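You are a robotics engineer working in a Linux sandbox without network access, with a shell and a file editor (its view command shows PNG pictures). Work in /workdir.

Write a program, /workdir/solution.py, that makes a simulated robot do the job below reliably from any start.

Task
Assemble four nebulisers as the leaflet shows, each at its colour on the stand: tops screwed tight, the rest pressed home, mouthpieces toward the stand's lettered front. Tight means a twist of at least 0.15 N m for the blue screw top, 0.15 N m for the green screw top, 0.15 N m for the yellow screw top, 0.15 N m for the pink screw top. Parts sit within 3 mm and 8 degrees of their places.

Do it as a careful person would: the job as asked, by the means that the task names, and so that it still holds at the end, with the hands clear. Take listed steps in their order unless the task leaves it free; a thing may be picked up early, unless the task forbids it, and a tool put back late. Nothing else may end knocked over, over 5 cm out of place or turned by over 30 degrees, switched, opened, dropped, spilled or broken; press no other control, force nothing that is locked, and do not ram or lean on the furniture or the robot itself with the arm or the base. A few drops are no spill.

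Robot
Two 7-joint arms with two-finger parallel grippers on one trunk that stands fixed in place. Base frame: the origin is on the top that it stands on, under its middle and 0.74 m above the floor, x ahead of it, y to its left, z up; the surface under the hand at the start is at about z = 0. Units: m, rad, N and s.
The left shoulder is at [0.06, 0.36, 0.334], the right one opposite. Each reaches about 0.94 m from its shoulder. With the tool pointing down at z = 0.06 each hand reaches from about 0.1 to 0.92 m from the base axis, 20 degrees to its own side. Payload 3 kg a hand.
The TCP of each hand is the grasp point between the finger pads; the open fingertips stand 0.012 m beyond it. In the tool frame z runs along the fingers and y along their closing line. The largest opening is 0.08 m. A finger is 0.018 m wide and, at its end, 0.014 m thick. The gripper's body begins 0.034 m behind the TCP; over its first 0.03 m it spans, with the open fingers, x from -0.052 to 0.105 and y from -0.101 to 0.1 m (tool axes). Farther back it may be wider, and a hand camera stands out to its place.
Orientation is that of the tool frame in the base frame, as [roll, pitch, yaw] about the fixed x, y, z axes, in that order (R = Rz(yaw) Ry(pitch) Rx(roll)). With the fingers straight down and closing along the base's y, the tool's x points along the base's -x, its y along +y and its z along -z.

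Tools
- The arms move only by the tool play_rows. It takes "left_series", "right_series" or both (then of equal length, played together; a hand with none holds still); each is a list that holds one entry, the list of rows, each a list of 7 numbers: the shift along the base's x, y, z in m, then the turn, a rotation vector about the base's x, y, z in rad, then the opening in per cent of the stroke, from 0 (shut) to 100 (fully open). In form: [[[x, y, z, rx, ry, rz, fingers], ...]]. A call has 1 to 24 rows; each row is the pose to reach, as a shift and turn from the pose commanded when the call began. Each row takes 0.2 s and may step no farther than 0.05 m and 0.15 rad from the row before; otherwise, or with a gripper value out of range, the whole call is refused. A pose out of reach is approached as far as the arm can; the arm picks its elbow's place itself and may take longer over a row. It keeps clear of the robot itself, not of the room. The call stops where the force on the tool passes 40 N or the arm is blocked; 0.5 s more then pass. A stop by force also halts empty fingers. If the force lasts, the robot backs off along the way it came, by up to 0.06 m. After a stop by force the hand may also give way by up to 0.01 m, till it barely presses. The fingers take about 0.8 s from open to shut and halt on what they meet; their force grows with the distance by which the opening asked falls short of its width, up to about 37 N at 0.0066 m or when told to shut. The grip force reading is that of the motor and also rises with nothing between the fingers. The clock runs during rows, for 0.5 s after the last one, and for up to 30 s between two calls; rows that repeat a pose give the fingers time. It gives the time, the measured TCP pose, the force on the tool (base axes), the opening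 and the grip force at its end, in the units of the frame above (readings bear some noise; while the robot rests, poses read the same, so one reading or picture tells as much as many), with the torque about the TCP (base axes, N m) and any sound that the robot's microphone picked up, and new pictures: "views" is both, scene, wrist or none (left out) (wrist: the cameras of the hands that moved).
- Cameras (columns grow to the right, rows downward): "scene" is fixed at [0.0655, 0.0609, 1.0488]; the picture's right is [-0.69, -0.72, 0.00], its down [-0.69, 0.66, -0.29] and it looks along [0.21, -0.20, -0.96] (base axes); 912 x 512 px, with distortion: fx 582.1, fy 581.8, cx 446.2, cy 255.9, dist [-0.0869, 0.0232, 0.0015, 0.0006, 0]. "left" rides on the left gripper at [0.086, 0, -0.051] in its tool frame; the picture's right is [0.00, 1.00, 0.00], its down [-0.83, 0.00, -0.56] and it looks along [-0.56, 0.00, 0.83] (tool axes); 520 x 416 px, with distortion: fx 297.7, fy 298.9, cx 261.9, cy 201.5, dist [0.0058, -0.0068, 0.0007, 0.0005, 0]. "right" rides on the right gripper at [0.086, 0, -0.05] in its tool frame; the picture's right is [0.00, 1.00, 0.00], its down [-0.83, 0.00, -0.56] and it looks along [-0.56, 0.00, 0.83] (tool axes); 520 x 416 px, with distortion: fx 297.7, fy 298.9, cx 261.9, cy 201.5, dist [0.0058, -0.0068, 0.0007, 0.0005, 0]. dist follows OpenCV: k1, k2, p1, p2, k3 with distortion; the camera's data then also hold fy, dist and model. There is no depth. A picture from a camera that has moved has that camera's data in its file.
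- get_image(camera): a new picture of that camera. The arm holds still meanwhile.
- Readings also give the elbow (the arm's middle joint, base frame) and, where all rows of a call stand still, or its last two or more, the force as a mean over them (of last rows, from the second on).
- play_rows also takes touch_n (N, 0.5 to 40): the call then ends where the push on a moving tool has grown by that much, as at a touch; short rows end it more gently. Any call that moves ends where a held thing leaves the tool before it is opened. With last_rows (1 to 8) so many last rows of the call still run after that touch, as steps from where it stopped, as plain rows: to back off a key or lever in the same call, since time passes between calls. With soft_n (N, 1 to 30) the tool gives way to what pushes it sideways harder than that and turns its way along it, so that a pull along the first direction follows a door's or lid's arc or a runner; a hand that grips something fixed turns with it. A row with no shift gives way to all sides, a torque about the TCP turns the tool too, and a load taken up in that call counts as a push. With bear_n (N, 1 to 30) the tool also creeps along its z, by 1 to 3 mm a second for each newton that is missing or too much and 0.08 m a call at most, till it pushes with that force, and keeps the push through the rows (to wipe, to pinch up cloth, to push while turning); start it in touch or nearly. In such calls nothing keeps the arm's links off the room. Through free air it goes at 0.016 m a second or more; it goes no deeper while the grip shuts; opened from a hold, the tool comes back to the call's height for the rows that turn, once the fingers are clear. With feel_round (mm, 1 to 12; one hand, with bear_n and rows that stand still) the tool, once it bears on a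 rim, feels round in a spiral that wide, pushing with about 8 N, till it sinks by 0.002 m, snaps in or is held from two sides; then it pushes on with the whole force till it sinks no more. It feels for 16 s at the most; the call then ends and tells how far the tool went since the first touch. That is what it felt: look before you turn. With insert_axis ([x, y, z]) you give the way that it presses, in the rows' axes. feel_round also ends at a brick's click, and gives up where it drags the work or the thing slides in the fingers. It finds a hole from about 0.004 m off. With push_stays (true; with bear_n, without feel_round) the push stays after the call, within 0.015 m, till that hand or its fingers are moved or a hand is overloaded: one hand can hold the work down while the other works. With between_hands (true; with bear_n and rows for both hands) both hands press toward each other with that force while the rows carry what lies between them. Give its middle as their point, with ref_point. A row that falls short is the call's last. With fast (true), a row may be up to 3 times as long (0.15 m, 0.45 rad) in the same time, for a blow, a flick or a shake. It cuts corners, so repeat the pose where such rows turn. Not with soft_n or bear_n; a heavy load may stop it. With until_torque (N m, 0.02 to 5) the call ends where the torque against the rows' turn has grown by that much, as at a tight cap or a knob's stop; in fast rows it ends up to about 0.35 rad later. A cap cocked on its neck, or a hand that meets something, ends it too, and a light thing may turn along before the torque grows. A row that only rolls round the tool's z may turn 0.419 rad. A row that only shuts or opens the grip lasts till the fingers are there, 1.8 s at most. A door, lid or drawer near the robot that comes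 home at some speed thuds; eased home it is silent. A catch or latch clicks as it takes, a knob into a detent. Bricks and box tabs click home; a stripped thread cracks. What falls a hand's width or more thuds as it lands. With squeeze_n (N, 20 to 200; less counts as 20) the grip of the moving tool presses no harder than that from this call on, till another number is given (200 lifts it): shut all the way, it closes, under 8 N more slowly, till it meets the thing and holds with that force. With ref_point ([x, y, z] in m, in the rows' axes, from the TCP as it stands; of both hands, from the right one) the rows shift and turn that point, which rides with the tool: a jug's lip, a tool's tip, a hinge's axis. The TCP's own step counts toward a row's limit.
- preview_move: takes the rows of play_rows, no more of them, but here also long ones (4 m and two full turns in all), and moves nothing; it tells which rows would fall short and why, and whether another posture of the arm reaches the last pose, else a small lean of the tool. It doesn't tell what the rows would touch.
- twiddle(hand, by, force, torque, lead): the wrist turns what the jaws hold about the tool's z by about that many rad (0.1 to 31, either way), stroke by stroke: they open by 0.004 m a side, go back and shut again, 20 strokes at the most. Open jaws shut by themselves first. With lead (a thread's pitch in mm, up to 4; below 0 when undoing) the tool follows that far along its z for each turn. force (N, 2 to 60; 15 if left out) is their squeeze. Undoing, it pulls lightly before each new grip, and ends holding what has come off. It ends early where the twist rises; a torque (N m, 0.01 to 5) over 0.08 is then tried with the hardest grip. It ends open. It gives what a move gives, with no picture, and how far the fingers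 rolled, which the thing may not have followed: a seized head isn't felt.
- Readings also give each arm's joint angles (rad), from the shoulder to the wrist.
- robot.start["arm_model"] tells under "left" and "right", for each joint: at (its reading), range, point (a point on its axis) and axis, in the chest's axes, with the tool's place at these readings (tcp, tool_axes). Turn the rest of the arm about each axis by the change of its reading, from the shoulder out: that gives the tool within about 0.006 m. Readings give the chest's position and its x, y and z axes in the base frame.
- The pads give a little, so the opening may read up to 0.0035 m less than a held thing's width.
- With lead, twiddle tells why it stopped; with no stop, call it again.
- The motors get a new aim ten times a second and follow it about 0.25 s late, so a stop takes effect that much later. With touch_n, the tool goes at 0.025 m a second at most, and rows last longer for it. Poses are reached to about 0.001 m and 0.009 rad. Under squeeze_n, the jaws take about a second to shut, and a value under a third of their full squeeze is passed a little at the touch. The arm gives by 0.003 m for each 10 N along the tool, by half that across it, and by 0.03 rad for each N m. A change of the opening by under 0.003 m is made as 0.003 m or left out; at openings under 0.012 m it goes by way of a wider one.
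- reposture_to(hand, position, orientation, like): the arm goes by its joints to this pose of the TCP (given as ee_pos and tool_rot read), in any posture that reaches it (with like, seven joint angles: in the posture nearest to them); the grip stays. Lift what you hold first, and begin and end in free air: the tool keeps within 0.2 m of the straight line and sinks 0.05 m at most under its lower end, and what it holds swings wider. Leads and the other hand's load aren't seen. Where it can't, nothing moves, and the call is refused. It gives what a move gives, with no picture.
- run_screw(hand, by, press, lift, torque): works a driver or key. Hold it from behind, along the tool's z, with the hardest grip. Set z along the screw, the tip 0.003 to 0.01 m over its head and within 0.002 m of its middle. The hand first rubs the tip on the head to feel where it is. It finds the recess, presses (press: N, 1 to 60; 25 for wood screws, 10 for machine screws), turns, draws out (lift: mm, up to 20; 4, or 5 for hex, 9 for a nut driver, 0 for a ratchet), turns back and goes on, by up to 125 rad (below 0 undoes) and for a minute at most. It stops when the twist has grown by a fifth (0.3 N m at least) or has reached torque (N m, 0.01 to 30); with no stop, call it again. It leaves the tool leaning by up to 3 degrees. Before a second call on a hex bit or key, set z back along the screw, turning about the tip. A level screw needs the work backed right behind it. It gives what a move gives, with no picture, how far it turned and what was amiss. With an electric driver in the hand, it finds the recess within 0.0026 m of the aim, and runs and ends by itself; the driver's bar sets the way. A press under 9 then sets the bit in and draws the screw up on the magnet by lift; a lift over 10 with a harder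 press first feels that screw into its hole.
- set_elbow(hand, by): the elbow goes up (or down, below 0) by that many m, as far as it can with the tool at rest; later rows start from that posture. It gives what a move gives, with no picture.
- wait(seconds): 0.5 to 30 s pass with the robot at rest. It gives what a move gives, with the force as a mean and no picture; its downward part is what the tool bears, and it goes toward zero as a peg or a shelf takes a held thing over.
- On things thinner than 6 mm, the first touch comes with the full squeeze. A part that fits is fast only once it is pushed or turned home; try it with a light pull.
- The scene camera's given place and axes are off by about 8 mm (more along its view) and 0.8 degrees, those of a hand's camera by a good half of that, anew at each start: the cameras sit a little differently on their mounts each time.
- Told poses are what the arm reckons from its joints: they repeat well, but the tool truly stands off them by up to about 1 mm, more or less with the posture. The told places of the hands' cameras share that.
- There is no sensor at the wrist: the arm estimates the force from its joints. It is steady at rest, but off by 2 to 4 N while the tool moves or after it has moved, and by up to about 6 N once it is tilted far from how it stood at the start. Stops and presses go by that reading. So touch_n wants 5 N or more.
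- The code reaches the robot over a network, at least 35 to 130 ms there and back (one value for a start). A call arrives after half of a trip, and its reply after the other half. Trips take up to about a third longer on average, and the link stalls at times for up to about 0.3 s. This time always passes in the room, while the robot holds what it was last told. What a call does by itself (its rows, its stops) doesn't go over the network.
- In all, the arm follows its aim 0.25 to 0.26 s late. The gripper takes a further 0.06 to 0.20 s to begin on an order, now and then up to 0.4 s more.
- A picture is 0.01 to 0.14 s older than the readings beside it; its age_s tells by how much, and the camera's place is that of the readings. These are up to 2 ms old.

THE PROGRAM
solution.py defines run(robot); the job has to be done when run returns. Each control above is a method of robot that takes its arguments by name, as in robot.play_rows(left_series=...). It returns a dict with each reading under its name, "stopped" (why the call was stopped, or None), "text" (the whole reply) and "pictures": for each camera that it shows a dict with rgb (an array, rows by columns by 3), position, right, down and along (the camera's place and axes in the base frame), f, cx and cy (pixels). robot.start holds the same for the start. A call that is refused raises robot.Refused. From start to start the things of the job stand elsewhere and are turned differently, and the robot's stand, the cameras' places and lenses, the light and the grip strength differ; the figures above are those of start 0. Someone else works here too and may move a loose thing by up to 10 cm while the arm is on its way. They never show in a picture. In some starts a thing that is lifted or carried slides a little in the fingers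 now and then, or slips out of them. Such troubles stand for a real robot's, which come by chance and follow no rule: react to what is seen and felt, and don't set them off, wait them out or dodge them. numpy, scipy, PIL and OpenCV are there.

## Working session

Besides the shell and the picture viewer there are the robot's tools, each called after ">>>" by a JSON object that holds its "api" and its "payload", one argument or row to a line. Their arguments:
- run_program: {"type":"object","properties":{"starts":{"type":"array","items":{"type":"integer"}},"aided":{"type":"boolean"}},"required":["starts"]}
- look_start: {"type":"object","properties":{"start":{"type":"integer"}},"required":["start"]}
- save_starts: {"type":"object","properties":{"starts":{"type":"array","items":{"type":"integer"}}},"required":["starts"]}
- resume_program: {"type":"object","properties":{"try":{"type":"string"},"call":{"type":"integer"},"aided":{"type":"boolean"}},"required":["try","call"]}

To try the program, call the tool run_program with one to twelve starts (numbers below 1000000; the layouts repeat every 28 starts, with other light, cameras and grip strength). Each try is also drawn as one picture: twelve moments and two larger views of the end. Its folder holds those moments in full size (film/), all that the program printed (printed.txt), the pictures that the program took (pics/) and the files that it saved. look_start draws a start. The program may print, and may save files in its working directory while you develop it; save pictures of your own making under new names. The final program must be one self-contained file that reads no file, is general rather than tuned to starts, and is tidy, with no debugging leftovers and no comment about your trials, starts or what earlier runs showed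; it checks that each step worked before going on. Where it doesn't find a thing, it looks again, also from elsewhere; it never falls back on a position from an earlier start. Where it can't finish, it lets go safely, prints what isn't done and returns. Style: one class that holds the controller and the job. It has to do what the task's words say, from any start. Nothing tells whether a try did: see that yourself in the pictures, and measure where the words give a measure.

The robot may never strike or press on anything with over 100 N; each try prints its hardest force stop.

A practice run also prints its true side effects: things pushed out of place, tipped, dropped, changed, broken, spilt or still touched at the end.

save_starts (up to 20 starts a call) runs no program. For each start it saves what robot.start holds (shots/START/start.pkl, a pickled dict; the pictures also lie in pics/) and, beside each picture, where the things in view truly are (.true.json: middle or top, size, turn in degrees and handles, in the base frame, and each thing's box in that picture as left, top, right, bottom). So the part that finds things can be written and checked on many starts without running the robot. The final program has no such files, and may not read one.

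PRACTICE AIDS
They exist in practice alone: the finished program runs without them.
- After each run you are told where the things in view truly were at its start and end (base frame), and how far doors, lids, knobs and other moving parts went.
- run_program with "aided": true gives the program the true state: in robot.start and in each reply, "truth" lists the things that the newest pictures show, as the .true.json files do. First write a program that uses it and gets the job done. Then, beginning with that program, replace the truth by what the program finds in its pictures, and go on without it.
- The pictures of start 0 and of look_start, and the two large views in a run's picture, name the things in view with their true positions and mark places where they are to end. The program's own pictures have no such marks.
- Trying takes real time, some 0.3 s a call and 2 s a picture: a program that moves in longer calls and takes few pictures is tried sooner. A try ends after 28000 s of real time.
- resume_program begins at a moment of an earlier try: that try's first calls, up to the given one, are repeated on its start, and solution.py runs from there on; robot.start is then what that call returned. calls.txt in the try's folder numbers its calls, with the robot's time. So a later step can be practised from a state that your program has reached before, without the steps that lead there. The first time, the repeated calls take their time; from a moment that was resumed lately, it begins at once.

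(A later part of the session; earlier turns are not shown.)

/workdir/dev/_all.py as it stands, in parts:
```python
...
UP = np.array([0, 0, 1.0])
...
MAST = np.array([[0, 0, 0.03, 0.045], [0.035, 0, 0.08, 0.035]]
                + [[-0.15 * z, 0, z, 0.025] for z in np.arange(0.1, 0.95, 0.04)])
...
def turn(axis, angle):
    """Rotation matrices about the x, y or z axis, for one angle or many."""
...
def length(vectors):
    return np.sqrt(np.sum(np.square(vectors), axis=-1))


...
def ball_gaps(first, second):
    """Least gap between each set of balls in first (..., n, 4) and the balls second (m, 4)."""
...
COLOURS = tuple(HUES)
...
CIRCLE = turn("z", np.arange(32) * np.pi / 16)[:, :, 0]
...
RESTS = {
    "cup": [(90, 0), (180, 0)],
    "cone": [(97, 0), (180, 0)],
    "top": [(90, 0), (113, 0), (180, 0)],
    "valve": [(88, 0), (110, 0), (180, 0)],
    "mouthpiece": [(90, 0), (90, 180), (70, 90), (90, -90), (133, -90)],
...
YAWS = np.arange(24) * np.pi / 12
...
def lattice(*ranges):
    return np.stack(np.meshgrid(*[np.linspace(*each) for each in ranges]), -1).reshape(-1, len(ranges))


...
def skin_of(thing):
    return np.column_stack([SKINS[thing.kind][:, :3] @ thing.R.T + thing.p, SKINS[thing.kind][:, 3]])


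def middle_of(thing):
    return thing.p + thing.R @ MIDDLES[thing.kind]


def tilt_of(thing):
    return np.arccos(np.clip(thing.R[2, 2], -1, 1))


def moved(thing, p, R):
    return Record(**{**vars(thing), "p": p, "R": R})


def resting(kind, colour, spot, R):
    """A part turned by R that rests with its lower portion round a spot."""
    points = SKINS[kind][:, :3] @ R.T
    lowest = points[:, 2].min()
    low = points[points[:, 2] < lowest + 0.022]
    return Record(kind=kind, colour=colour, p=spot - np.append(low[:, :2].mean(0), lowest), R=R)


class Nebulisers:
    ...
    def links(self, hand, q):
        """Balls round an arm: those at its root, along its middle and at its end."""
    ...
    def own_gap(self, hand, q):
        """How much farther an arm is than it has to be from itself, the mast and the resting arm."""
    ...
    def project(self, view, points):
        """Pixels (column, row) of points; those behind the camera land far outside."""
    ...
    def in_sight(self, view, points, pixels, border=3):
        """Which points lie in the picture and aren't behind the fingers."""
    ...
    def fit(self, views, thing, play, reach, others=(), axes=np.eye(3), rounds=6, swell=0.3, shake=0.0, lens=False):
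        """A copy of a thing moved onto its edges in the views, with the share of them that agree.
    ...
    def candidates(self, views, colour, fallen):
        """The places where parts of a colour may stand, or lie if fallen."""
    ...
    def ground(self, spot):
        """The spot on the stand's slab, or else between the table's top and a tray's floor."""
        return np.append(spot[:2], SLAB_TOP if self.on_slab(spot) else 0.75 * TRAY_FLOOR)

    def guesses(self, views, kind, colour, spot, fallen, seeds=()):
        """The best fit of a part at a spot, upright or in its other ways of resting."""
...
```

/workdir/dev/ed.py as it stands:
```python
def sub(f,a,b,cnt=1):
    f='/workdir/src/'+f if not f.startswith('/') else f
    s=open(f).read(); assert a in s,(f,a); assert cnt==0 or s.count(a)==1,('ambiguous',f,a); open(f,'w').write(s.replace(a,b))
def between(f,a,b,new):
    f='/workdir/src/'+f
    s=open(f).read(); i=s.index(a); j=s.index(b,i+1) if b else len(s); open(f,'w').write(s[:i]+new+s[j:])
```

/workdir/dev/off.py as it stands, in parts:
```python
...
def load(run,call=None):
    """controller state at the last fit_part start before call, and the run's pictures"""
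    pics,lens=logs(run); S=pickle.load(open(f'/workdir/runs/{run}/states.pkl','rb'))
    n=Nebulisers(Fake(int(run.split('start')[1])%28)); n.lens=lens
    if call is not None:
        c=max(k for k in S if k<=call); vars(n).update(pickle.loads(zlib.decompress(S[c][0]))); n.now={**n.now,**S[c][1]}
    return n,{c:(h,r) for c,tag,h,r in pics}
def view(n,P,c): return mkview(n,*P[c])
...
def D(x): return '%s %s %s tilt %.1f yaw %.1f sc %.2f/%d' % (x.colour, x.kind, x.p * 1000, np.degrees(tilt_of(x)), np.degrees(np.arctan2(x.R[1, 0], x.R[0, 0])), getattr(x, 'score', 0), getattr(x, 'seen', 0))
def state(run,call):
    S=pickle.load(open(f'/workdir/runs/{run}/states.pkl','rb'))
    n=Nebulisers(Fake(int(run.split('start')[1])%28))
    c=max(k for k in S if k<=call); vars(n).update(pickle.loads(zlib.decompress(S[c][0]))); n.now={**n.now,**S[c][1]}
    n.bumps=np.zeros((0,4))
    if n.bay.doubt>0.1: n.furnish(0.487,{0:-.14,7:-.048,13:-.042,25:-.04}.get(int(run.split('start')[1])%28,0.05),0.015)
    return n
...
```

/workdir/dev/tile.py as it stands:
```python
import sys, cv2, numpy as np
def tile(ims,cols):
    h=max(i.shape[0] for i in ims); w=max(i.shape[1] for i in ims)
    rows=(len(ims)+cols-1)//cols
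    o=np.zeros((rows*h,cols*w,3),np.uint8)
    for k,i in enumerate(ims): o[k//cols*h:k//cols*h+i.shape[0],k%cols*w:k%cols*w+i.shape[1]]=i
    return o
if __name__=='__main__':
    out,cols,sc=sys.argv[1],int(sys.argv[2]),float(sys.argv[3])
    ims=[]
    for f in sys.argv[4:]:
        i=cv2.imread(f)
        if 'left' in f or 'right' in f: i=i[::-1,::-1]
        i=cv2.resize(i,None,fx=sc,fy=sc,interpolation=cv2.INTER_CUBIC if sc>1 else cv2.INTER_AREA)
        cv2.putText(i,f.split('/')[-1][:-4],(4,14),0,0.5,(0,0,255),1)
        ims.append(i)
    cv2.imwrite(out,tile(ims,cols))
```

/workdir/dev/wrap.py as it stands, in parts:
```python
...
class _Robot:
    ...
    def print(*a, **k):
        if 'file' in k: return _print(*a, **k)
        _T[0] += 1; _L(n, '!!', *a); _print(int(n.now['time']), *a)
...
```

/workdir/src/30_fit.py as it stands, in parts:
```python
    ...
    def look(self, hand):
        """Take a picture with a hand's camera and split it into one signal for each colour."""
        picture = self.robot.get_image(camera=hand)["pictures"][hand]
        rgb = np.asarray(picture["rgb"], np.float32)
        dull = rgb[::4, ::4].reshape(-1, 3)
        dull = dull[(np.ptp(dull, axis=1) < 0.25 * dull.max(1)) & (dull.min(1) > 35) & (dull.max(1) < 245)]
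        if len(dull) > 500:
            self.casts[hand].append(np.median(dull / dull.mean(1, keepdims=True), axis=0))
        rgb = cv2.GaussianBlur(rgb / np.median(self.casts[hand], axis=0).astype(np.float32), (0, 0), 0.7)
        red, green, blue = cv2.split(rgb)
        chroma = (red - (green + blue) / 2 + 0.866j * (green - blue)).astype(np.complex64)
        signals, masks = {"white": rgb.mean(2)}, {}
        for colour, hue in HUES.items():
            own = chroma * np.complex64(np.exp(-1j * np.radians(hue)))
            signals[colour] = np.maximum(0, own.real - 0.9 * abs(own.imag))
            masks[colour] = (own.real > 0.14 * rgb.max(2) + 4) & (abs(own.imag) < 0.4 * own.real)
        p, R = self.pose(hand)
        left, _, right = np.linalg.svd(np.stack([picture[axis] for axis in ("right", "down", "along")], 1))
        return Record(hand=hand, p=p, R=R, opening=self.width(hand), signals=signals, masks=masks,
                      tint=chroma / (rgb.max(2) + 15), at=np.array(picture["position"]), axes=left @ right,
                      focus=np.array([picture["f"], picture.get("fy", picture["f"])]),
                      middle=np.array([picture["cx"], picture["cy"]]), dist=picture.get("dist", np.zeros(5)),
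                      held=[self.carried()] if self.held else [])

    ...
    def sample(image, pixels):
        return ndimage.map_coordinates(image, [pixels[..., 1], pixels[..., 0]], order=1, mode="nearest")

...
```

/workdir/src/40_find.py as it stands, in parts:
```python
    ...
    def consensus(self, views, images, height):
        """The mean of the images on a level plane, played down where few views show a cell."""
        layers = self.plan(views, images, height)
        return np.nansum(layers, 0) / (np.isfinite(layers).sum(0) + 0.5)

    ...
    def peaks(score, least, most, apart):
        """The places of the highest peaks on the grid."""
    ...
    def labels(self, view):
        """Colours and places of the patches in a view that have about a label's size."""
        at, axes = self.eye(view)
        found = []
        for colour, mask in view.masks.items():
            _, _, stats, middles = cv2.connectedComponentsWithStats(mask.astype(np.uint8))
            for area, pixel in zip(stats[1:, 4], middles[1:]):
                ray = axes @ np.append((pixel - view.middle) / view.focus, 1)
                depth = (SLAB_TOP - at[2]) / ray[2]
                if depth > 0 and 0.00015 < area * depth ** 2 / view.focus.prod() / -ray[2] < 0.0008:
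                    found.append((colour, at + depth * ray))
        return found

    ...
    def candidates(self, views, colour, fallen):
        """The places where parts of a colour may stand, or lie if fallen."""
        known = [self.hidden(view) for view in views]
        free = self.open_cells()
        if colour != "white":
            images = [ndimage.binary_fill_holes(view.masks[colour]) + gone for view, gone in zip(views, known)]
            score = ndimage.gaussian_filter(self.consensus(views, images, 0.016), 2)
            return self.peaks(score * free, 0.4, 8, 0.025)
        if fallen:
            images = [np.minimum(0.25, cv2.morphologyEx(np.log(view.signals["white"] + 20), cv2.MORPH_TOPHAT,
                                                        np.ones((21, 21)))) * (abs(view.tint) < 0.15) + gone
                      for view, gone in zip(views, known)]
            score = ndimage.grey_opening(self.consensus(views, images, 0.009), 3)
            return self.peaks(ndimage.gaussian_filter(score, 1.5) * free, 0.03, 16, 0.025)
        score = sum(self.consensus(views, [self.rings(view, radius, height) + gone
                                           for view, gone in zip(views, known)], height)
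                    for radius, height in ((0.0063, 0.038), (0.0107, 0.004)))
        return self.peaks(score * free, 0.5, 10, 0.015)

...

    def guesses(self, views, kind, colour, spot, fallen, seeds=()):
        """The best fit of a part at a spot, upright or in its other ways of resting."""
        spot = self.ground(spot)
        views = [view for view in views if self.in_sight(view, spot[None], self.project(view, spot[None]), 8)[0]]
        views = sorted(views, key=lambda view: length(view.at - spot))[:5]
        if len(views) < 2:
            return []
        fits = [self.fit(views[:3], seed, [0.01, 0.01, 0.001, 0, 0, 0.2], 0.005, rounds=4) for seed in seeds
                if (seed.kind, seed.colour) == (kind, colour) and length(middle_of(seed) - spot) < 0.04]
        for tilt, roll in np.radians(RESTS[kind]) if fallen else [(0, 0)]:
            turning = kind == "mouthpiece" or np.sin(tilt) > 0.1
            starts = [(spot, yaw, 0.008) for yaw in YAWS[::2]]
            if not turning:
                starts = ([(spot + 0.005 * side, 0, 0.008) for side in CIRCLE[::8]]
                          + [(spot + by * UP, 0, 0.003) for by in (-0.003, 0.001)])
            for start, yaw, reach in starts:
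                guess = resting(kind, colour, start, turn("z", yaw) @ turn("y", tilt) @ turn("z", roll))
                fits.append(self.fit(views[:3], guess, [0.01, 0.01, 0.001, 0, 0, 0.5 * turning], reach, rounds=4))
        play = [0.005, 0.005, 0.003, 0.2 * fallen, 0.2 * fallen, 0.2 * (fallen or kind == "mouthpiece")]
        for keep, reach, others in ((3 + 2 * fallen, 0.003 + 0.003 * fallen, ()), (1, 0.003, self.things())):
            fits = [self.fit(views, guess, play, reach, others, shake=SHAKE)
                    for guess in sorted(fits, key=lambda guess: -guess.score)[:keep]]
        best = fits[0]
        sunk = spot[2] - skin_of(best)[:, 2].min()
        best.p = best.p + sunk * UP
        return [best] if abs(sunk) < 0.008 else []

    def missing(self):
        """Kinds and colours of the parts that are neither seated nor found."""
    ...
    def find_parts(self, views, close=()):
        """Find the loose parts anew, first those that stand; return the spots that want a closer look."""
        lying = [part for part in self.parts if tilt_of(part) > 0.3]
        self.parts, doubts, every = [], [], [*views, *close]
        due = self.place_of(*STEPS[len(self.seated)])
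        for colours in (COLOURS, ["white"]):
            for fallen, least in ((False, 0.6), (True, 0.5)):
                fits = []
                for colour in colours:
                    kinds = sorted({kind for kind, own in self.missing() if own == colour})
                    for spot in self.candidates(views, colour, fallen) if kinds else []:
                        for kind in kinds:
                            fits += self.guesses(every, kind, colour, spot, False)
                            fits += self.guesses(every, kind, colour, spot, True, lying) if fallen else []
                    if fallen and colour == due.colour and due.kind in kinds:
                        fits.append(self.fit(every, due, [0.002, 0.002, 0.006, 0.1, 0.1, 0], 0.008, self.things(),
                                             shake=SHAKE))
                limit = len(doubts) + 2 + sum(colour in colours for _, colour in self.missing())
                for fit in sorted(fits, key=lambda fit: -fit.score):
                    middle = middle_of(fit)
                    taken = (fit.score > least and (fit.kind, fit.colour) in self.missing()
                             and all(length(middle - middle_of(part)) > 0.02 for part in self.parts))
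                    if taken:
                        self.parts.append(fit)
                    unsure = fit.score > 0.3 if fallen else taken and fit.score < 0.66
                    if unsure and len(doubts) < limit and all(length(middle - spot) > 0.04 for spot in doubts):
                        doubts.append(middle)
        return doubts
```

View /workdir/dev/a.png

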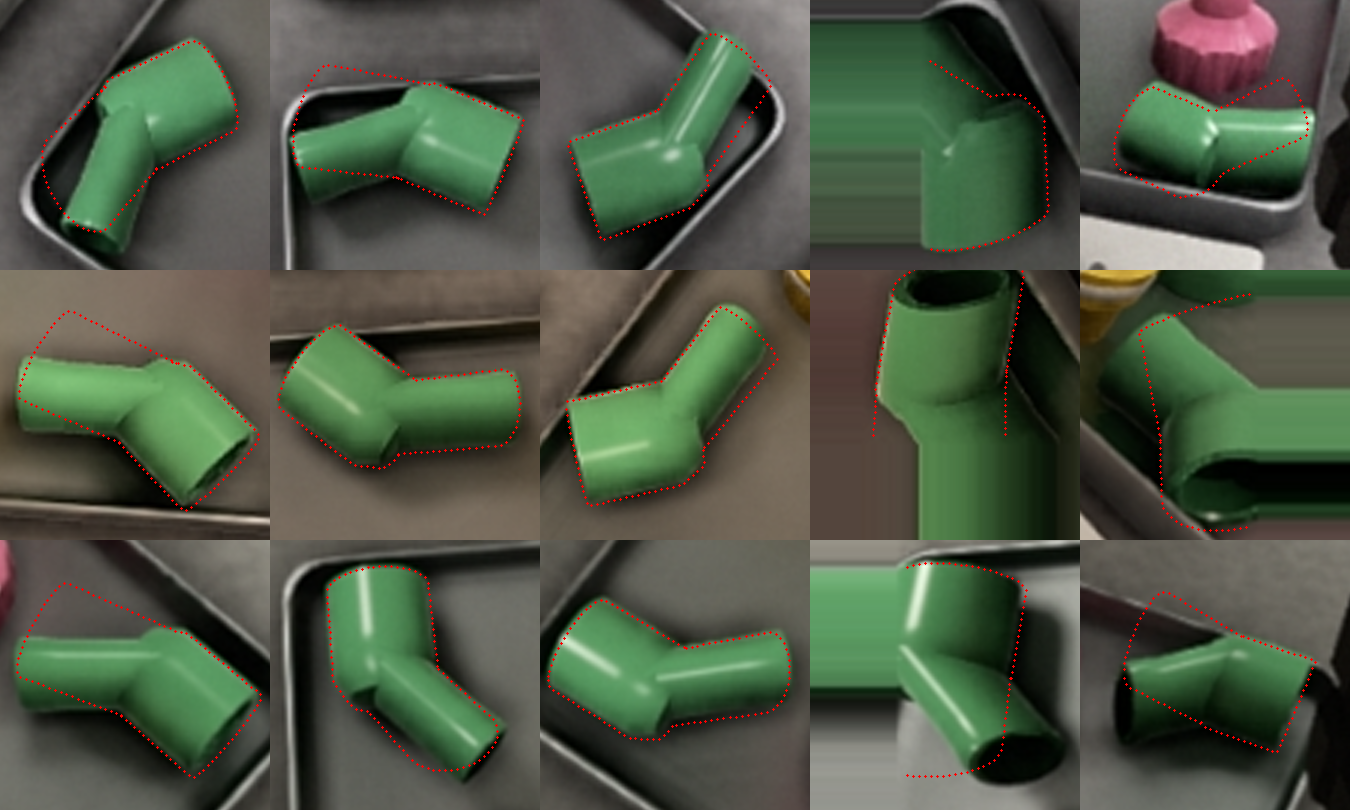

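```bash
cd /workdir && cat > /tmp/t12.py <<'E'
exec(open('/workdir/dev/off.py').read())
for s in (38,36,29):
    S=pickle.load(open(f'/workdir/runs/033_start{s}/states.pkl','rb')); c0=min(S); n,P=load(f'033_start{s}',c0)
    m=[p for p in n.parts if tilt_of(p)>0.3][0]; n.parts=[p for p in n.parts if p is not m]
    cs=[k for k in sorted(P) if k<=c0]; VV=[view(n,P,k) for k in cs]
    spots=n.candidates(VV[:10],'green',True); print(s,cs,np.array(spots)*1000,middle_of(m)*1000)
    for spot in spots[:2]:
      spot=n.ground(spot)
      for VA in (VV[:10],VV):
        V=[v for v in VA if n.in_sight(v,spot[None],n.project(v,spot[None]),8)[0]]; V=sorted(V,key=lambda v:length(v.at-spot))[:5]
        for tilt,roll in RESTS['mouthpiece']:
            print('  ',tilt,roll,np.array([n.fit(V[:3],resting('mouthpiece','green',spot,turn('z',y)@turn('y',np.radians(tilt))@turn('z',np.radians(roll))),[0.01,0.01,0.001,0,0,0.5],0.008,rounds=4).score for y in YAWS[::2]]))
        print([D(x) for x in n.guesses(VA,'mouthpiece','green',spot,True)])
E
python /tmp/t12.py
```

```text
38 [9, 12, 15, 18, 21, 29, 32, 35, 38, 41, 44, 47, 50, 53, 56, 59, 66, 69, 72, 75, 78, 81, 84, 87, 90] [[ 279. -156.    0.]] [ 267.06 -153.85   23.19]
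   90 0 [0.22 0.3  0.1  0.12 0.13 0.25 0.12 0.22 0.13 0.14 0.17 0.17]
   90 180 [0.12 0.1  0.16 0.15 0.15 0.26 0.14 0.1  0.08 0.11 0.07 0.11]
   70 90 [0.12 0.07 0.19 0.09 0.1  0.26 0.13 0.06 0.19 0.1  0.1  0.29]
   90 -90 [0.19 0.09 0.19 0.16 0.14 0.36 0.19 0.09 0.21 0.16 0.12 0.25]
   133 -90 [0.1  0.1  0.16 0.09 0.07 0.28 0.17 0.03 0.16 0.12 0.09 0.32]
['green mouthpiece [ 291.98 -162.45   16.06] tilt 90.1 yaw 62.4 sc 0.54/292']
   90 0 [0.17 0.23 0.15 0.1  0.04 0.27 0.07 0.15 0.09 0.05 0.11 0.17]
   90 180 [0.12 0.08 0.05 0.13 0.11 0.21 0.13 0.05 0.08 0.09 0.06 0.07]
   70 90 [0.09 0.07 0.15 0.07 0.1  0.25 0.1  0.03 0.15 0.07 0.07 0.25]
   90 -90 [0.08 0.08 0.16 0.08 0.07 0.33 0.1  0.09 0.15 0.07 0.11 0.22]
   133 -90 [0.07 0.09 0.14 0.04 0.08 0.31 0.08 0.03 0.14 0.06 0.06 0.33]
['green mouthpiece [ 291.7  -161.62   15.98] tilt 89.1 yaw 62.5 sc 0.52/425']
36 [9, 12, 15, 18, 21, 28, 31, 34, 37, 40, 43, 46, 49, 52, 55, 58, 65, 68, 71, 74, 77, 80, 83, 86, 89] [[ 282. -156.    0.]] [ 293.71 -160.51   21.89]
   90 0 [0.19 0.2  0.11 0.13 0.19 0.21 0.23 0.17 0.13 0.11 0.06 0.19]
   90 180 [0.09 0.14 0.1  0.15 0.11 0.08 0.16 0.11 0.13 0.14 0.24 0.22]
   70 90 [0.1  0.15 0.1  0.07 0.19 0.25 0.19 0.07 0.11 0.07 0.25 0.22]
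   90 -90 [0.15 0.09 0.13 0.11 0.26 0.26 0.14 0.13 0.1  0.07 0.27 0.26]
   133 -90 [0.12 0.1  0.11 0.05 0.25 0.27 0.1  0.08 0.11 0.09 0.25 0.24]
['green mouthpiece [ 271.32 -147.19   15.69] tilt 83.3 yaw -133.3 sc 0.57/279']
   90 0 [0.17 0.15 0.07 0.09 0.1  0.17 0.15 0.15 0.09 0.04 0.06 0.16]
   90 180 [0.05 0.09 0.1  0.12 0.1  0.08 0.06 0.08 0.11 0.12 0.18 0.09]
   70 90 [0.12 0.06 0.08 0.05 0.24 0.19 0.15 0.07 0.08 0.06 0.17 0.24]
   90 -90 [0.09 0.09 0.09 0.09 0.22 0.25 0.14 0.09 0.09 0.08 0.24 0.24]
   133 -90 [0.11 0.07 0.08 0.06 0.33 0.23 0.11 0.06 0.09 0.04 0.29 0.2 ]
['green mouthpiece [ 270.42 -145.58   16.  ] tilt 90.0 yaw -132.6 sc 0.36/451']
29 [8, 11, 14, 17, 20, 28, 31, 34, 37, 40, 43, 46, 49, 52, 55, 58, 65, 68, 71, 74, 77, 80, 83, 86, 89, 92, 95, 98] [[ 258. -162.    0.]] [ 265.07 -173.     22.06]
   90 0 [0.06 0.08 0.1  0.18 0.13 0.18 0.12 0.06 0.06 0.23 0.16 0.17]
   90 180 [0.14 0.14 0.1  0.12 0.11 0.07 0.09 0.15 0.15 0.24 0.08 0.08]
   70 90 [0.1  0.13 0.08 0.33 0.16 0.16 0.09 0.07 0.14 0.3  0.14 0.13]
   90 -90 [0.1  0.07 0.16 0.3  0.16 0.16 0.09 0.12 0.15 0.39 0.17 0.19]
   133 -90 [0.09 0.09 0.11 0.3  0.17 0.18 0.1  0.06 0.16 0.29 0.15 0.11]
['green mouthpiece [ 259.06 -146.69   15.98] tilt 87.1 yaw -179.7 sc 0.57/274']
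   90 0 [0.1  0.05 0.07 0.08 0.12 0.14 0.09 0.04 0.04 0.25 0.11 0.13]
   90 180 [0.06 0.09 0.12 0.1  0.12 0.07 0.07 0.12 0.08 0.2  0.07 0.04]
   70 90 [0.08 0.1  0.07 0.27 0.11 0.13 0.06 0.09 0.09 0.26 0.11 0.12]
   90 -90 [0.07 0.07 0.15 0.27 0.11 0.09 0.1  0.11 0.09 0.31 0.13 0.12]
   133 -90 [0.1  0.08 0.08 0.34 0.12 0.12 0.09 0.06 0.11 0.29 0.12 0.13]
['green mouthpiece [ 259.79 -147.32   15.89] tilt 86.9 yaw -179.2 sc 0.54/462']
```

```bash
cd /workdir && python - <<'E'
exec(open('/workdir/dev/ed.py').read())
sub('30_fit.py','''            masks[colour] = (own.real > 0.14 * rgb.max(2) + 4) & (abs(own.imag) < 0.4 * own.real)
''','''            masks[colour] = ndimage.binary_fill_holes((own.real > 0.14 * rgb.max(2) + 4)
                                                      & (abs(own.imag) < 0.4 * own.real))
        tint = chroma / (rgb.max(2) + 15)
        brighter = cv2.morphologyEx(np.log(signals["white"] + 20), cv2.MORPH_TOPHAT, np.ones((21, 21)))
        masks["white"] = np.minimum(1, 4 * brighter) * (abs(tint) < 0.15)
''')
sub('30_fit.py','tint=chroma / (rgb.max(2) + 15), at=','tint=tint, at=')
sub('40_find.py','''        for colour, mask in view.masks.items():
            _, _, stats, middles = cv2.connectedComponentsWithStats(mask.astype(np.uint8))''','''        for colour in COLOURS:
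            _, _, stats, middles = cv2.connectedComponentsWithStats(view.masks[colour].astype(np.uint8))''')
between('40_find.py','''        if colour != "white":
            images =''','        score = sum(self.consensus(views, [self.rings','''        images = [view.masks[colour] + gone for view, gone in zip(views, known)]
        if colour != "white":
            return self.peaks(ndimage.gaussian_filter(self.consensus(views, images, 0.016), 2) * free, 0.4, 8, 0.025)
        if fallen:
            score = ndimage.grey_opening(self.consensus(views, images, 0.009), 3)
            return self.peaks(ndimage.gaussian_filter(score, 1.5) * free, 0.12, 16, 0.025)
''')
between('40_find.py','    def guesses(self','        play = [0.005, 0.005, 0.003, 0.2 * fallen','''    def headings(self, views, part, spot):
        """A part turned about the vertical and shifted round a spot in the three ways that best cover its colour."""
        turns = turn("z", YAWS)
        shifts = spot + lattice((-0.012, 0.012, 7), (-0.012, 0.012, 7), (0, 0, 1))
        points = ((skin_of(part)[::5, :3] - spot) @ turns.swapaxes(1, 2))[:, None] + shifts[:, None]
        cover = sum(self.sample(view.masks[part.colour].astype(np.float32), self.project(view, points)).mean(-1)
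                    for view in views)
        return [moved(part, shifts[cover[i].argmax()] + turns[i] @ (part.p - spot), turns[i] @ part.R)
                for i in np.argsort(-cover.max(1))[:3]]

    def guesses(self, views, kind, colour, spot, fallen):
        """The best fit of a part at a spot, upright or in its other ways of resting."""
        spot = self.ground(spot)
        views = [view for view in views if self.in_sight(view, spot[None], self.project(view, spot[None]), 8)[0]]
        views = sorted(views, key=lambda view: length(view.at - spot))[:5]
        if len(views) < 2:
            return []
        fits = []
        for tilt, roll in np.radians(RESTS[kind]) if fallen else [(0, 0)]:
            part = resting(kind, colour, spot, turn("y", tilt) @ turn("z", roll))
            turning = kind == "mouthpiece" or np.sin(tilt) > 0.1
            if turning:
                starts = [(start, 0.006) for start in self.headings(views, part, spot)]
            else:
                starts = ([(moved(part, part.p + 0.005 * side, part.R), 0.008) for side in CIRCLE[::8]]
                          + [(moved(part, part.p + by * UP, part.R), 0.003) for by in (-0.003, 0.001)])
            fits += [self.fit(views[:3], start, [0.01, 0.01, 0.001, 0, 0, 0.5 * turning], reach, rounds=4)
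                     for start, reach in starts]
''')
sub('40_find.py','''        lying = [part for part in self.parts if tilt_of(part) > 0.3]
''','')
sub('40_find.py','spot, True, lying)','spot, True)')
E
cat > /tmp/t13.py <<'E'
exec(open('/workdir/dev/off.py').read())
for s in map(int,sys.argv[1:]):
    S=pickle.load(open(f'/workdir/runs/033_start{s}/states.pkl','rb')); c0=min(S); n,P=load(f'033_start{s}',c0)
    old=n.parts
    cs=[k for k in sorted(P) if k<=c0]; VV=[view(n,P,k) for k in cs]
    for close in ((),VV[22:]):
        t=time.time(); d=n.find_parts(VV[:10],close)
        print(s,len(close),'%.0fs'%(time.time()-t),'missing',n.missing(),'doubts',np.round(np.array(d)*1000).tolist(),[D(p)+str(p.R@[0,-1,0]) for p in n.parts if p.kind=='mouthpiece'])
E
python /tmp/t13.py 38 36 29 & python /tmp/t13.py 41 50 28; wait
```

```text
41 0 15s missing [] doubts [[266.0, -268.0, 16.0]] ['blue mouthpiece [261.31 245.32   3.  ] tilt 0.0 yaw -83.2 sc 0.77/325[-0.99 -0.12 -0.  ]', 'green mouthpiece [ 292.48 -263.34   16.45] tilt 91.2 yaw 100.3 sc 0.83/200[-0.09 -0.99  0.07]']
41 3 16s missing [] doubts [[266.0, -268.0, 17.0]] ['blue mouthpiece [261.31 245.32   3.  ] tilt 0.0 yaw -83.2 sc 0.77/325[-0.99 -0.12 -0.  ]', 'green mouthpiece [ 292.06 -262.91   15.99] tilt 89.3 yaw 59.9 sc 0.81/468[-0.08 -1.    0.03]']
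50 0 15s missing [] doubts [[293.0, -158.0, 16.0], [293.0, -334.0, 22.0]] ['blue mouthpiece [266.22 336.37   3.  ] tilt 0.0 yaw -94.3 sc 0.80/267[-1.    0.07 -0.  ]', 'green mouthpiece [ 319.87 -154.85   15.99] tilt 89.0 yaw -69.5 sc 0.83/282[-0.15 -0.99 -0.03]']
50 6 16s missing [] doubts [[294.0, -159.0, 16.0]] ['blue mouthpiece [266.22 336.37   3.  ] tilt 0.0 yaw -94.3 sc 0.80/267[-1.    0.07 -0.  ]', 'green mouthpiece [ 320.11 -155.43   16.  ] tilt 89.1 yaw -15.3 sc 0.81/512[-0.15 -0.99 -0.  ]']
28 0 13s missing [] doubts [] ['green mouthpiece [ 279.3  -374.02    3.  ] tilt 0.0 yaw -86.8 sc 0.85/222[-1.   -0.06 -0.  ]', 'blue mouthpiece [259.76 110.36   3.  ] tilt 0.0 yaw -94.3 sc 0.82/259[-1.    0.07 -0.  ]']
28 0 13s missing [] doubts [] ['green mouthpiece [ 279.3  -374.02    3.  ] tilt 0.0 yaw -86.8 sc 0.85/222[-1.   -0.06 -0.  ]', 'blue mouthpiece [259.76 110.36   3.  ] tilt 0.0 yaw -94.3 sc 0.82/259[-1.    0.07 -0.  ]']
38 0 15s missing [] doubts [[265.0, -157.0, 16.0]] ['blue mouthpiece [266.29 328.54   3.  ] tilt 0.0 yaw -87.4 sc 0.82/268[-1.   -0.04 -0.  ]', 'green mouthpiece [ 291.7  -162.49   16.  ] tilt 89.0 yaw -74.6 sc 0.93/279[-0.47 -0.88 -0.02]']
38 3 15s missing [] doubts [[265.0, -157.0, 17.0]] ['blue mouthpiece [266.29 328.54   3.  ] tilt 0.0 yaw -87.4 sc 0.82/268[-1.   -0.04 -0.  ]', 'green mouthpiece [ 291.67 -161.77   15.99] tilt 88.0 yaw 9.1 sc 0.95/446[-0.46 -0.89  0.03]']
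36 0 15s missing [] doubts [[295.0, -159.0, 16.0]] ['blue mouthpiece [278.94 334.55   3.  ] tilt 0.0 yaw -89.0 sc 0.77/270[-1.   -0.02  0.  ]', 'green mouthpiece [ 271.38 -146.82   15.99] tilt 88.4 yaw 89.5 sc 0.86/286[ 0.68  0.73 -0.03]']
36 3 17s missing [] doubts [[296.0, -159.0, 16.0]] ['blue mouthpiece [278.94 334.55   3.  ] tilt 0.0 yaw -89.0 sc 0.77/270[-1.   -0.02  0.  ]', 'green mouthpiece [ 271.63 -146.6    15.99] tilt 88.7 yaw 84.5 sc 0.93/462[ 0.68  0.73 -0.03]']
29 0 16s missing [] doubts [[267.0, -173.0, 17.0], [430.0, -174.0, 22.0]] ['blue mouthpiece [279.36 334.72   3.  ] tilt 0.0 yaw -89.2 sc 0.81/264[-1.   -0.01 -0.  ]', 'green mouthpiece [ 259.52 -147.05   15.99] tilt 88.5 yaw 137.2 sc 0.88/287[1.   0.01 0.03]']
29 6 17s missing [] doubts [[268.0, -173.0, 16.0]] ['blue mouthpiece [279.36 334.72   3.  ] tilt 0.0 yaw -89.2 sc 0.81/264[-1.   -0.01 -0.  ]', 'green mouthpiece [ 260.14 -147.13   16.  ] tilt 89.9 yaw 177.2 sc 0.78/499[1.   0.01 0.03]']
```

```bash
cd /workdir && awk '$1>=800 && $1<=935' runs/033_start35/trace.txt | grep -v "sight_stand\|in_hand" | cut -c1-210 | head -40; grep -h "no route\|other posture" runs/033_start{35,39,40,42,50}/trace.txt | cut -c1-200; grep -h "refit.*green mouth\|green mouth.*grip\|grip.*green mouth" runs/033_start35/trace.txt | cut -c1-200
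```

```text
 803 1369.1    > play_rows r ['touch_n'] [277.4  63.5 136. ] F [-0.2, -2.4, 1.3] w 0.0251 q7 1.25 {'stopped': 'stopped in row 9 (right hand): touch', 'stopped in row 9 (right hand)': 'touch'}
 803 1369.1   insert True proud 6.1
 804 1372.3    > play_rows r ['bear_n', 'soft_n'] [277.   64.1 130.2] F [-3.4, -2.5, 29.8] w 0.0251 q7 1.27 {'heard': 'snap'}
 805 1373.3   press True proud 0.2
 808 1378.1 == mouthpiece blue
 809 1378.1   judge blue mouthpiece [274.7  63.6 103.5] tilt 2.5 yaw -89.9 sc 0.94/72 off [-1.7 -0.  -1. ] truth-est [0.6 0.3 0.4] z [0.104, 0.155] yaw -90.0 tilt 0
 809 1378.1 == mouthpiece green
 809 1378.1   way None 
 809 1378.1   way None 
 809 1378.1   way None 
 809 1378.1   way None 
 809 1378.1 !! green mouthpiece: the part is out of reach
 846 1422.4 stock cpu 6 None stand [276.2 -50.7  21.7] tilt 0.0 yaw -90.1 sc 0.72/1762 bay 0.489 -0.051 missing [] pmas:0.96 ymas:0.95 gmou:0.81
 846 1422.4 == mouthpiece green
 846 1422.4   way None 
 846 1422.4   way None 
 846 1422.4   way None 
 846 1422.4   way None 
 846 1422.4 !! green mouthpiece: the part is out of reach
 884 1472.1 stock cpu 7 None stand [275.9 -50.2  22.1] tilt 0.0 yaw -90.1 sc 0.68/1503 bay 0.489 -0.048 missing [] pmas:0.96 ymas:0.93 gmou:0.83
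 884 1472.1 == mouthpiece green
 884 1472.1   way None 
 884 1472.1   way None 
 884 1472.1   way way right lean 0.45 cost 7.2+1.0 take [ 282.1 -274.1   25.8] put [ 402.9 -327.4   22.7] 
 892 1487.3   refit off 1.7 green mouthpiece [ 280.2 -275.1    3.7] tilt 0.0 yaw -90.0 sc 0.78/116 truth-est [0.3 0.1 0.6] z [0.004, 0.055] yaw -90.0 tilt 0
 894 1488.3   refit off 0.1 green mouthpiece [ 280.2 -275.1    3.8] tilt 0.0 yaw -89.5 sc 0.83/123 truth-est [0.3 0.1 0.4] z [0.004, 0.055] yaw -90.0 tilt 0
 900 1497.3   grip True green mouthpiece [-6.9  0.  21.7] tilt 154.4 yaw -103.2 sc 0.83/342 w 0.0251
 909 1508.8    > play_rows r ['touch_n'] [ 404.6 -321.9   26.7] F [1.5, -0.2, 1.5] w 0.0251 q7 -0.21 {'stopped': 'stopped in row 17 (right hand): touch', 'stopped in row 17 (right hand)': 'touch'}
 913 1513.4   refit off 0.3 green mouthpiece [ 402.3 -323.     3.1] tilt 0.0 yaw -45.8 sc 0.72/139 truth-est [-0.9  0.1  1.1] z [0.004, 0.055] yaw -46.0 tilt 0
 913 1513.4   set_down None 
 913 1513.4 == mouthpiece green
 913 1513.4   way way right lean 0.00 cost 0.6+1.5 take [ 402.3 -323.    28.1] put [276.  -12.7 130.1] 
 921 1521.6   refit off 2.7 green mouthpiece [ 401.6 -323.4    5.7] tilt 0.0 yaw -46.2 sc 0.72/123 truth-est [-0.2  0.6 -1.5] z [0.004, 0.055] yaw -46.0 tilt 0
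 923 1522.6   refit off 0.2 green mouthpiece [ 401.5 -323.4    5.9] tilt 0.0 yaw -45.9 sc 0.62/128 truth-est [-0.2  0.6 -1.6] z [0.004, 0.055] yaw -46.0 tilt 0
 927 1529.9   grip True green mouthpiece [-0.5 -0.2 24.5] tilt 179.6 yaw -90.1 sc 0.83/342 w 0.0251
 239  359.8    no route right [-0.89, -0.62, -0.01, 2.7, -0.0, 1.06, -0.8] [0.21, 0.22, -0.78, 2.82, -2.7, -0.55, -0.21]
 365       other posture [0.55, 0.02, 0.24, 2.77, -0.02, 0.34, 1.06] [0.96, 0.02, -0.16, 2.77, 0.01, 0.35, 1.04]
 414       other posture [0.39, -0.02, 0.57, 2.66, 0.03, 0.5, 0.63] [0.8, -0.02, 0.15, 2.66, 0.02, 0.5, 0.64]
 279  438.9    no route right [-0.89, -0.62, -0.0, 2.7, -0.01, 1.07, -0.8] [0.24, 0.08, -0.91, 2.83, -2.84, -0.47, 0.09]
 421       other posture [0.97, 0.01, -0.09, 2.75, 0.0, 0.38, -0.7] [0.39, 0.01, 0.48, 2.75, 0.0, 0.38, -0.7]
 210       other posture [0.28, -0.01, 0.53, 2.8, 0.0, 0.35, -1.3] [0.7, -0.0, 0.11, 2.8, 0.01, 0.34, -1.3]
 892 1487.3   refit off 1.7 green mouthpiece [ 280.2 -275.1    3.7] tilt 0.0 yaw -90.0 sc 0.78/116 truth-est [0.3 0.1 0.6] z [0.004, 0.055] yaw -90.0 tilt 0
 894 1488.3   refit off 0.1 green mouthpiece [ 280.2 -275.1    3.8] tilt 0.0 yaw -89.5 sc 0.83/123 truth-est [0.3 0.1 0.4] z [0.004, 0.055] yaw -90.0 tilt 0
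 900 1497.3   grip True green mouthpiece [-6.9  0.  21.7] tilt 154.4 yaw -103.2 sc 0.83/342 w 0.0251
 913 1513.4   refit off 0.3 green mouthpiece [ 402.3 -323.     3.1] tilt 0.0 yaw -45.8 sc 0.72/139 truth-est [-0.9  0.1  1.1] z [0.004, 0.055] yaw -46.0 tilt 0
 921 1521.6   refit off 2.7 green mouthpiece [ 401.6 -323.4    5.7] tilt 0.0 yaw -46.2 sc 0.72/123 truth-est [-0.2  0.6 -1.5] z [0.004, 0.055] yaw -46.0 tilt 0
 923 1522.6   refit off 0.2 green mouthpiece [ 401.5 -323.4    5.9] tilt 0.0 yaw -45.9 sc 0.62/128 truth-est [-0.2  0.6 -1.6] z [0.004, 0.055] yaw -46.0 tilt 0
 927 1529.9   grip True green mouthpiece [-0.5 -0.2 24.5] tilt 179.6 yaw -90.1 sc 0.83/342 w 0.0251
```

```bash
cd /workdir && cat > /tmp/t14.py <<'E'
exec(open('/workdir/dev/off.py').read())
import re
n=state('033_start49',443)
def parts(h,q):
    root,middle,end,gr=n.links(h,q); far=np.concatenate([end,gr],-2)
    ap=length(far[:,None,:3]-root[None,:,:3])-far[:,3:]-root[None,:,3]; i,j=np.unravel_index(ap.argmin(),ap.shape)
    return 'own %.3f root %.3f far%d root%d mast %.3f'%(n.own_gap(h,q),ap.min()-.025,i,j,ball_gaps(np.concatenate([middle,far]),MAST)-.007)
seen=set()
for f in sorted(glob.glob('runs/033_start*/trace.txt')):
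    for l in open(f):
        m=re.search(r'REFUSED reposture_to (\w+) (\[.*?\]) (\[.*?\]) from (\[.*?\]) (.*)',l)
        if m:
            h=m[1]; q=np.array(eval(m[3])); a=np.array(eval(m[4])); key=(f,tuple(np.round(q*3)))
            if key in seen: continue
            seen.add(key)
            print(f[14:16],l[:4],h[0],m[2],q,parts(h,q),'| from own %.3f min on way %.3f'%(n.own_gap(h,a),n.own_gap(h,np.linspace(a,q,20)).min()),m[5][:22])
E
python /tmp/t14.py; grep -h " way way" runs/033_start*/trace.txt | awk '{split($9,a,"+"); if (a[1]+a[2]>7.5) print}' | cut -c1-120 | uniq -f3 | head -60
```

```text
28  192 r [0.27, -0.57, 0.2] [ 0.04 -0.9  -1.01  2.94 -0.89  1.02 -0.15] own 0.032 root 0.032 far1 root5 mast 0.318 | from own 0.145 min on way 0.032 it found no way there;
28  192 r [0.2, -0.546, 0.127] [ 0.36 -0.05 -1.29  2.72 -0.06  1.21 -0.33] own 0.088 root 0.088 far11 root5 mast 0.370 | from own 0.145 min on way 0.088 it found no way there;
29  217 l [0.329, 0.574, 0.078] [-0.62  0.15 -0.15  2.65  0.53  0.75 -2.8 ] own 0.190 root 0.190 far7 root1 mast 0.404 | from own 0.160 min on way 0.160 it found no way there;
34  213 r [0.19, -0.431, 0.111] [ 0.95  0.32 -1.58  2.88 -2.63 -0.51 -0.88] own 0.003 root 0.003 far5 root5 mast 0.325 | from own 0.083 min on way 0.003 it found no way there;
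34  250 r [0.19, -0.431, 0.111] [ 0.65  0.13 -1.33  2.86 -2.82 -0.48 -0.21] own 0.005 root 0.005 far5 root5 mast 0.354 | from own 0.009 min on way 0.005 it found no way there;
35  253 r [0.278, -0.163, 0.109] [ 0.04 -0.21  0.68  2.95  0.94  0.6  -2.5 ] own 0.077 root 0.077 far2 root7 mast 0.199 | from own 0.021 min on way 0.011 it found no way there;
35  253 r [0.359, -0.32, 0.089] [-0.32  0.01  0.71  2.88  1.83  0.03 -1.14] own 0.097 root 0.097 far2 root7 mast 0.259 | from own 0.021 min on way 0.012 it found no way there;
41  108 r [0.411, -0.097, 0.084] [-0.05  0.3   0.48  2.57 -1.45  0.1  -1.84] own 0.117 root 0.117 far0 root9 mast 0.257 | from own 0.008 min on way 0.008 it found no way there;
42  294 r [0.361, -0.33, 0.201] [-0.74 -0.88  1.01  2.93  0.88  1.   -0.81] own 0.033 root 0.068 far2 root7 mast 0.033 | from own 0.025 min on way 0.025 it found no way there;
49  448 r [0.188, -0.368, 0.108] [-0.5   0.17  0.79  2.85  2.75 -0.55  0.15] own 0.012 root 0.012 far12 root3 mast 0.258 | from own 0.033 min on way 0.012 it found no way there;
49  479 r [0.199, -0.383, 0.108] [-0.59  0.19  0.81  2.83  2.69 -0.56  0.13] own 0.016 root 0.016 far7 root2 mast 0.274 | from own 0.012 min on way 0.008 it found no way there;
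49  481 r [0.187, -0.366, 0.108] [-0.59  0.2   0.9   2.86  2.71 -0.55  0.21] own 0.010 root 0.010 far12 root3 mast 0.254 | from own 0.014 min on way 0.010 it found no way there;
49  526 r [0.192, -0.373, 0.102] [-0.56  0.21  0.83  2.85  2.67 -0.54  0.22] own 0.013 root 0.013 far7 root2 mast 0.263 | from own 0.013 min on way 0.013 it found no way there;
49  548 r [0.187, -0.367, 0.095] [-1.29  0.39  1.18  2.84  2.71 -0.52  0.86] own 0.010 root 0.010 far12 root2 mast 0.309 | from own 0.012 min on way 0.006 it found no way there;
49  630 r [0.186, -0.374, 0.098] [-0.92  0.29  1.    2.84  2.71 -0.54  0.52] own 0.007 root 0.007 far12 root2 mast 0.276 | from own 0.013 min on way 0.006 it found no way there;
50  773 r [0.191, 0.015, 0.16] [-0.39  0.74  1.64  2.56 -1.    1.13 -3.23] own 0.085 root 0.110 far0 root7 mast 0.085 | from own 0.165 min on way 0.085 it found no way there;
 173  273.8   way way right lean 0.50 cost 6.1+1.7 take [ 180. -505.   33.] put [ 128.5 -151.4   52.5] cpu 3
 517  952.3   way way right lean 0.50 cost 6.9+0.8 take [ 280.2 -434.3   37. ] put [ 127.9 -152.4   90.1] cpu 4
 753 1375.9   way way left lean -0.20 cost 10.1+1.6 take [ 279.3 -374.    28. ] put [ 266.7 -207.6  130.8] 
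 408  661.1   way way left lean -0.50 cost 5.5+2.4 take [ 192.6 -295.9   41. ] put [280.6  22.5  79.6] 
 210  315.9   way way right lean -0.20 cost 9.8+3.4 take [ 190.3 -431.5   41. ] put [170.8 -88.5  78.6] 
 249  370.9   way way right lean -0.20 cost 9.4+3.2 take [ 190.3 -431.5   41. ] put [170.8 -88.5  78.6] 
 313  452.9   way way left lean 0.50 cost 5.8+2.8 take [256.5 366.7  41. ] put [307.2 -31.8  78.9] cpu 6
 235  349.6   way way right lean -0.35 cost 9.1+1.8 take [ 193.9 -392.4   33. ] put [ 277.7 -162.9   51.8] 
 239  359.8   way way right lean -0.35 cost 9.2+2.4 take [ 193.9 -392.4   33. ] put [ 277.7 -162.9   51.8] 
 299  441.7   way way left lean 0.50 cost 5.5+2.4 take [262.9 369.8  41. ] put [277.3 -11.   79.2] cpu 6
 363  529.4   way way right lean 0.90 cost 12.4+2.5 take [ 115.5 -465.6   39.1] put [402.  -56.1  36.1] 
 884 1472.1   way way right lean 0.45 cost 7.2+1.0 take [ 282.1 -274.1   25.8] put [ 402.9 -327.4   22.7] 
 118  203.6   way way right lean -0.50 cost 3.7+12.1 take [169.7 -80.1  24.3] put [ 373.5 -452.9   19.3] cpu 6
 187  316.6   way way left lean -0.50 cost 6.2+11.8 take [203.8 -27.7  27.6] put [168.   50.6  16.4] cpu 6
 263  456.6   way way right lean -0.50 cost 2.7+7.6 take [366.3 -41.1  27.8] put [166.8  69.3  18.8] cpu 8
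 395  656.7   way way left lean -0.35 cost 6.8+1.1 take [ 214.8 -341.9   33. ] put [266.8 -60.4  52.5] 
 508  808.0   way way left lean -0.35 cost 5.9+2.4 take [ 248.1 -351.4   41. ] put [271.8  14.5  79.7] cpu 5
  90  147.1   way way left lean -0.50 cost 4.2+6.3 take [ 278.3 -154.8   27.9] put [167.4 -44.4  19. ] cpu 4
 395  591.3   way way right lean -0.35 cost 12.9+3.0 take [ 178.  -316.6   41. ] put [284.1  16.7  79.7] 
 411  615.8   way way left lean 0.90 cost 12.9+1.7 take [ 179.5 -314.6   35.6] put [306.  543.9  36.1] cpu 5
 636 1091.9   way way left lean 0.35 cost 7.1+1.1 take [266.1 389.7  37. ] put [283.9  15.7  90. ] cpu 5
 241  349.9   way way left lean 0.50 cost 6.0+2.7 take [252.1 384.6  41. ] put [315.   59.1  79.1] cpu 5
 309  441.1   way way right lean 0.90 cost 8.0+0.9 take [ 180.2 -431.3   39.1] put [333.4 -86.   36.1] cpu 4
 244  359.5   way way left lean -0.35 cost 5.9+2.2 take [ 222.5 -340.4   41. ] put [302.7 -19.5  79.2] cpu 4
 453  745.8   way way left lean 0.50 cost 7.5+0.6 take [263.  392.5  37. ] put [226.5 -21.5  90. ] cpu 5
  90  146.5   way way right lean 0.25 cost 10.6+1.5 take [ 281.1 -262.1   26.5] put [ 413.4 -117.2   23.5] 
 118  207.8   way way left lean 0.85 cost 2.1+8.3 take [410.4 -99.2  25.7] put [167.5 -44.6  20.2] cpu 9
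 367  581.2   way way right lean -0.35 cost 6.4+2.4 take [249.5 364.7  41. ] put [288.7  -3.6  80.1] cpu 5
 424  661.2   way way right lean -0.20 cost 7.6+3.4 take [ 173.  -467.6   41. ] put [ 289.  -155.9   79.1] 
 247  381.9   way way left lean 0.50 cost 5.9+2.8 take [253.4 363.3  41. ] put [293.6 -13.9  80.3] cpu 6
 275  428.8   way way right lean -0.20 cost 7.2+3.2 take [ 206.  -427.8   41. ] put [278.2 -88.   78.8] 
 279  438.9   way way right lean -0.20 cost 7.3+3.2 take [ 206.  -427.8   41. ] put [278.2 -88.   78.8] cpu 3
 796 1433.7   way way right lean 0.60 cost 8.4+0.8 take [ 279.  -274.9   28. ] put [ 402.5 -323.7   25. ] 
 426  620.6   way way left lean -0.50 cost 11.2+2.8 take [ 188.7 -366.1   41. ] put [250.3 -62.5  78.8] 
 443  646.1   way way right lean -0.35 cost 11.6+3.5 take [ 188.  -367.7   38.4] put [250.3 -62.5  78.8] 
 467  676.8   way way right lean -0.35 cost 12.0+3.6 take [ 187.1 -367.3   37.4] put [250.3 -62.5  78.8] 
 478  688.4   way way right lean -0.35 cost 14.3+3.5 take [ 187.4 -366.1   37.7] put [250.3 -62.5  78.8] 
 497  709.8   way way right lean -0.35 cost 15.1+3.6 take [ 186.8 -367.5   36.7] put [250.3 -62.5  78.8] 
 512  724.7   way way right lean -0.35 cost 17.3+3.5 take [ 187.3 -365.9   37.5] put [250.3 -62.5  78.8] 
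 525  738.3   way way right lean -0.35 cost 17.9+3.6 take [ 187.5 -367.3   37.5] put [250.3 -62.5  78.8] 
 537  751.3   way way right lean -0.35 cost 20.3+3.5 take [ 187.4 -366.1   37.6] put [250.3 -62.5  78.8] 
 567  781.9   way way right lean -0.35 cost 20.8+3.6 take [ 187.9 -367.3   38.4] put [250.3 -62.5  78.8] 
 579  794.6   way way right lean -0.35 cost 23.3+3.5 take [ 187.4 -366.2   37.5] put [250.3 -62.5  78.8] 
 592  808.9   way way right lean -0.35 cost 23.8+3.6 take [ 187.8 -367.4   38.1] put [250.3 -62.5  78.8] 
 604  821.6   way way right lean -0.35 cost 26.4+3.5 take [ 187.1 -365.8   37.2] put [250.3 -62.5  78.8] 
 617  835.8   way way right lean -0.35 cost 27.1+3.6 take [ 187.  -367.4   37.4] put [250.3 -62.5  78.8] 
 629  849.0   way way right lean -0.35 cost 29.3+3.5 take [ 187.2 -365.9   37.3] put [250.3 -62.5  78.8] 
 641  861.8   way way right lean -0.35 cost 29.9+3.6 take [ 187.6 -367.4   37.9] put [250.3 -62.5  78.8] 
 653  874.4   way way right lean -0.35 cost 32.3+3.5 take [ 187.5 -366.    37.4] put [250.3 -62.5  78.8] 
 669  890.6   way way right lean 0.90 cost 9.4+3.1 take [ 190.1 -368.2   34.1] put [378.  -63.9  36.1] cpu 4
 855 1252.8   way way left lean 0.35 cost 7.4+1.1 take [263.2 391.5  37. ] put [275.4   8.9  89.9] cpu 5
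1132 1750.7   way way left lean 0.50 cost 7.3+0.9 take [ 278.7 -173.7   28. ] put [300.8  80.5 130.5] 
 100  158.7   way way left lean 0.85 cost 4.1+8.6 take [ 305.3 -153.2   27.4] put [382.7 -27.   20.1] cpu 8
 225  362.1   way way left lean -0.50 cost 8.4+1.1 take [ 195.  -341.9   33. ] put [386.5 125.6  52.4] 
 495  839.0   way way left lean 0.35 cost 6.6+1.1 take [271.5 396.1  37. ] put [319.5  88.6  90. ] cpu 5
```

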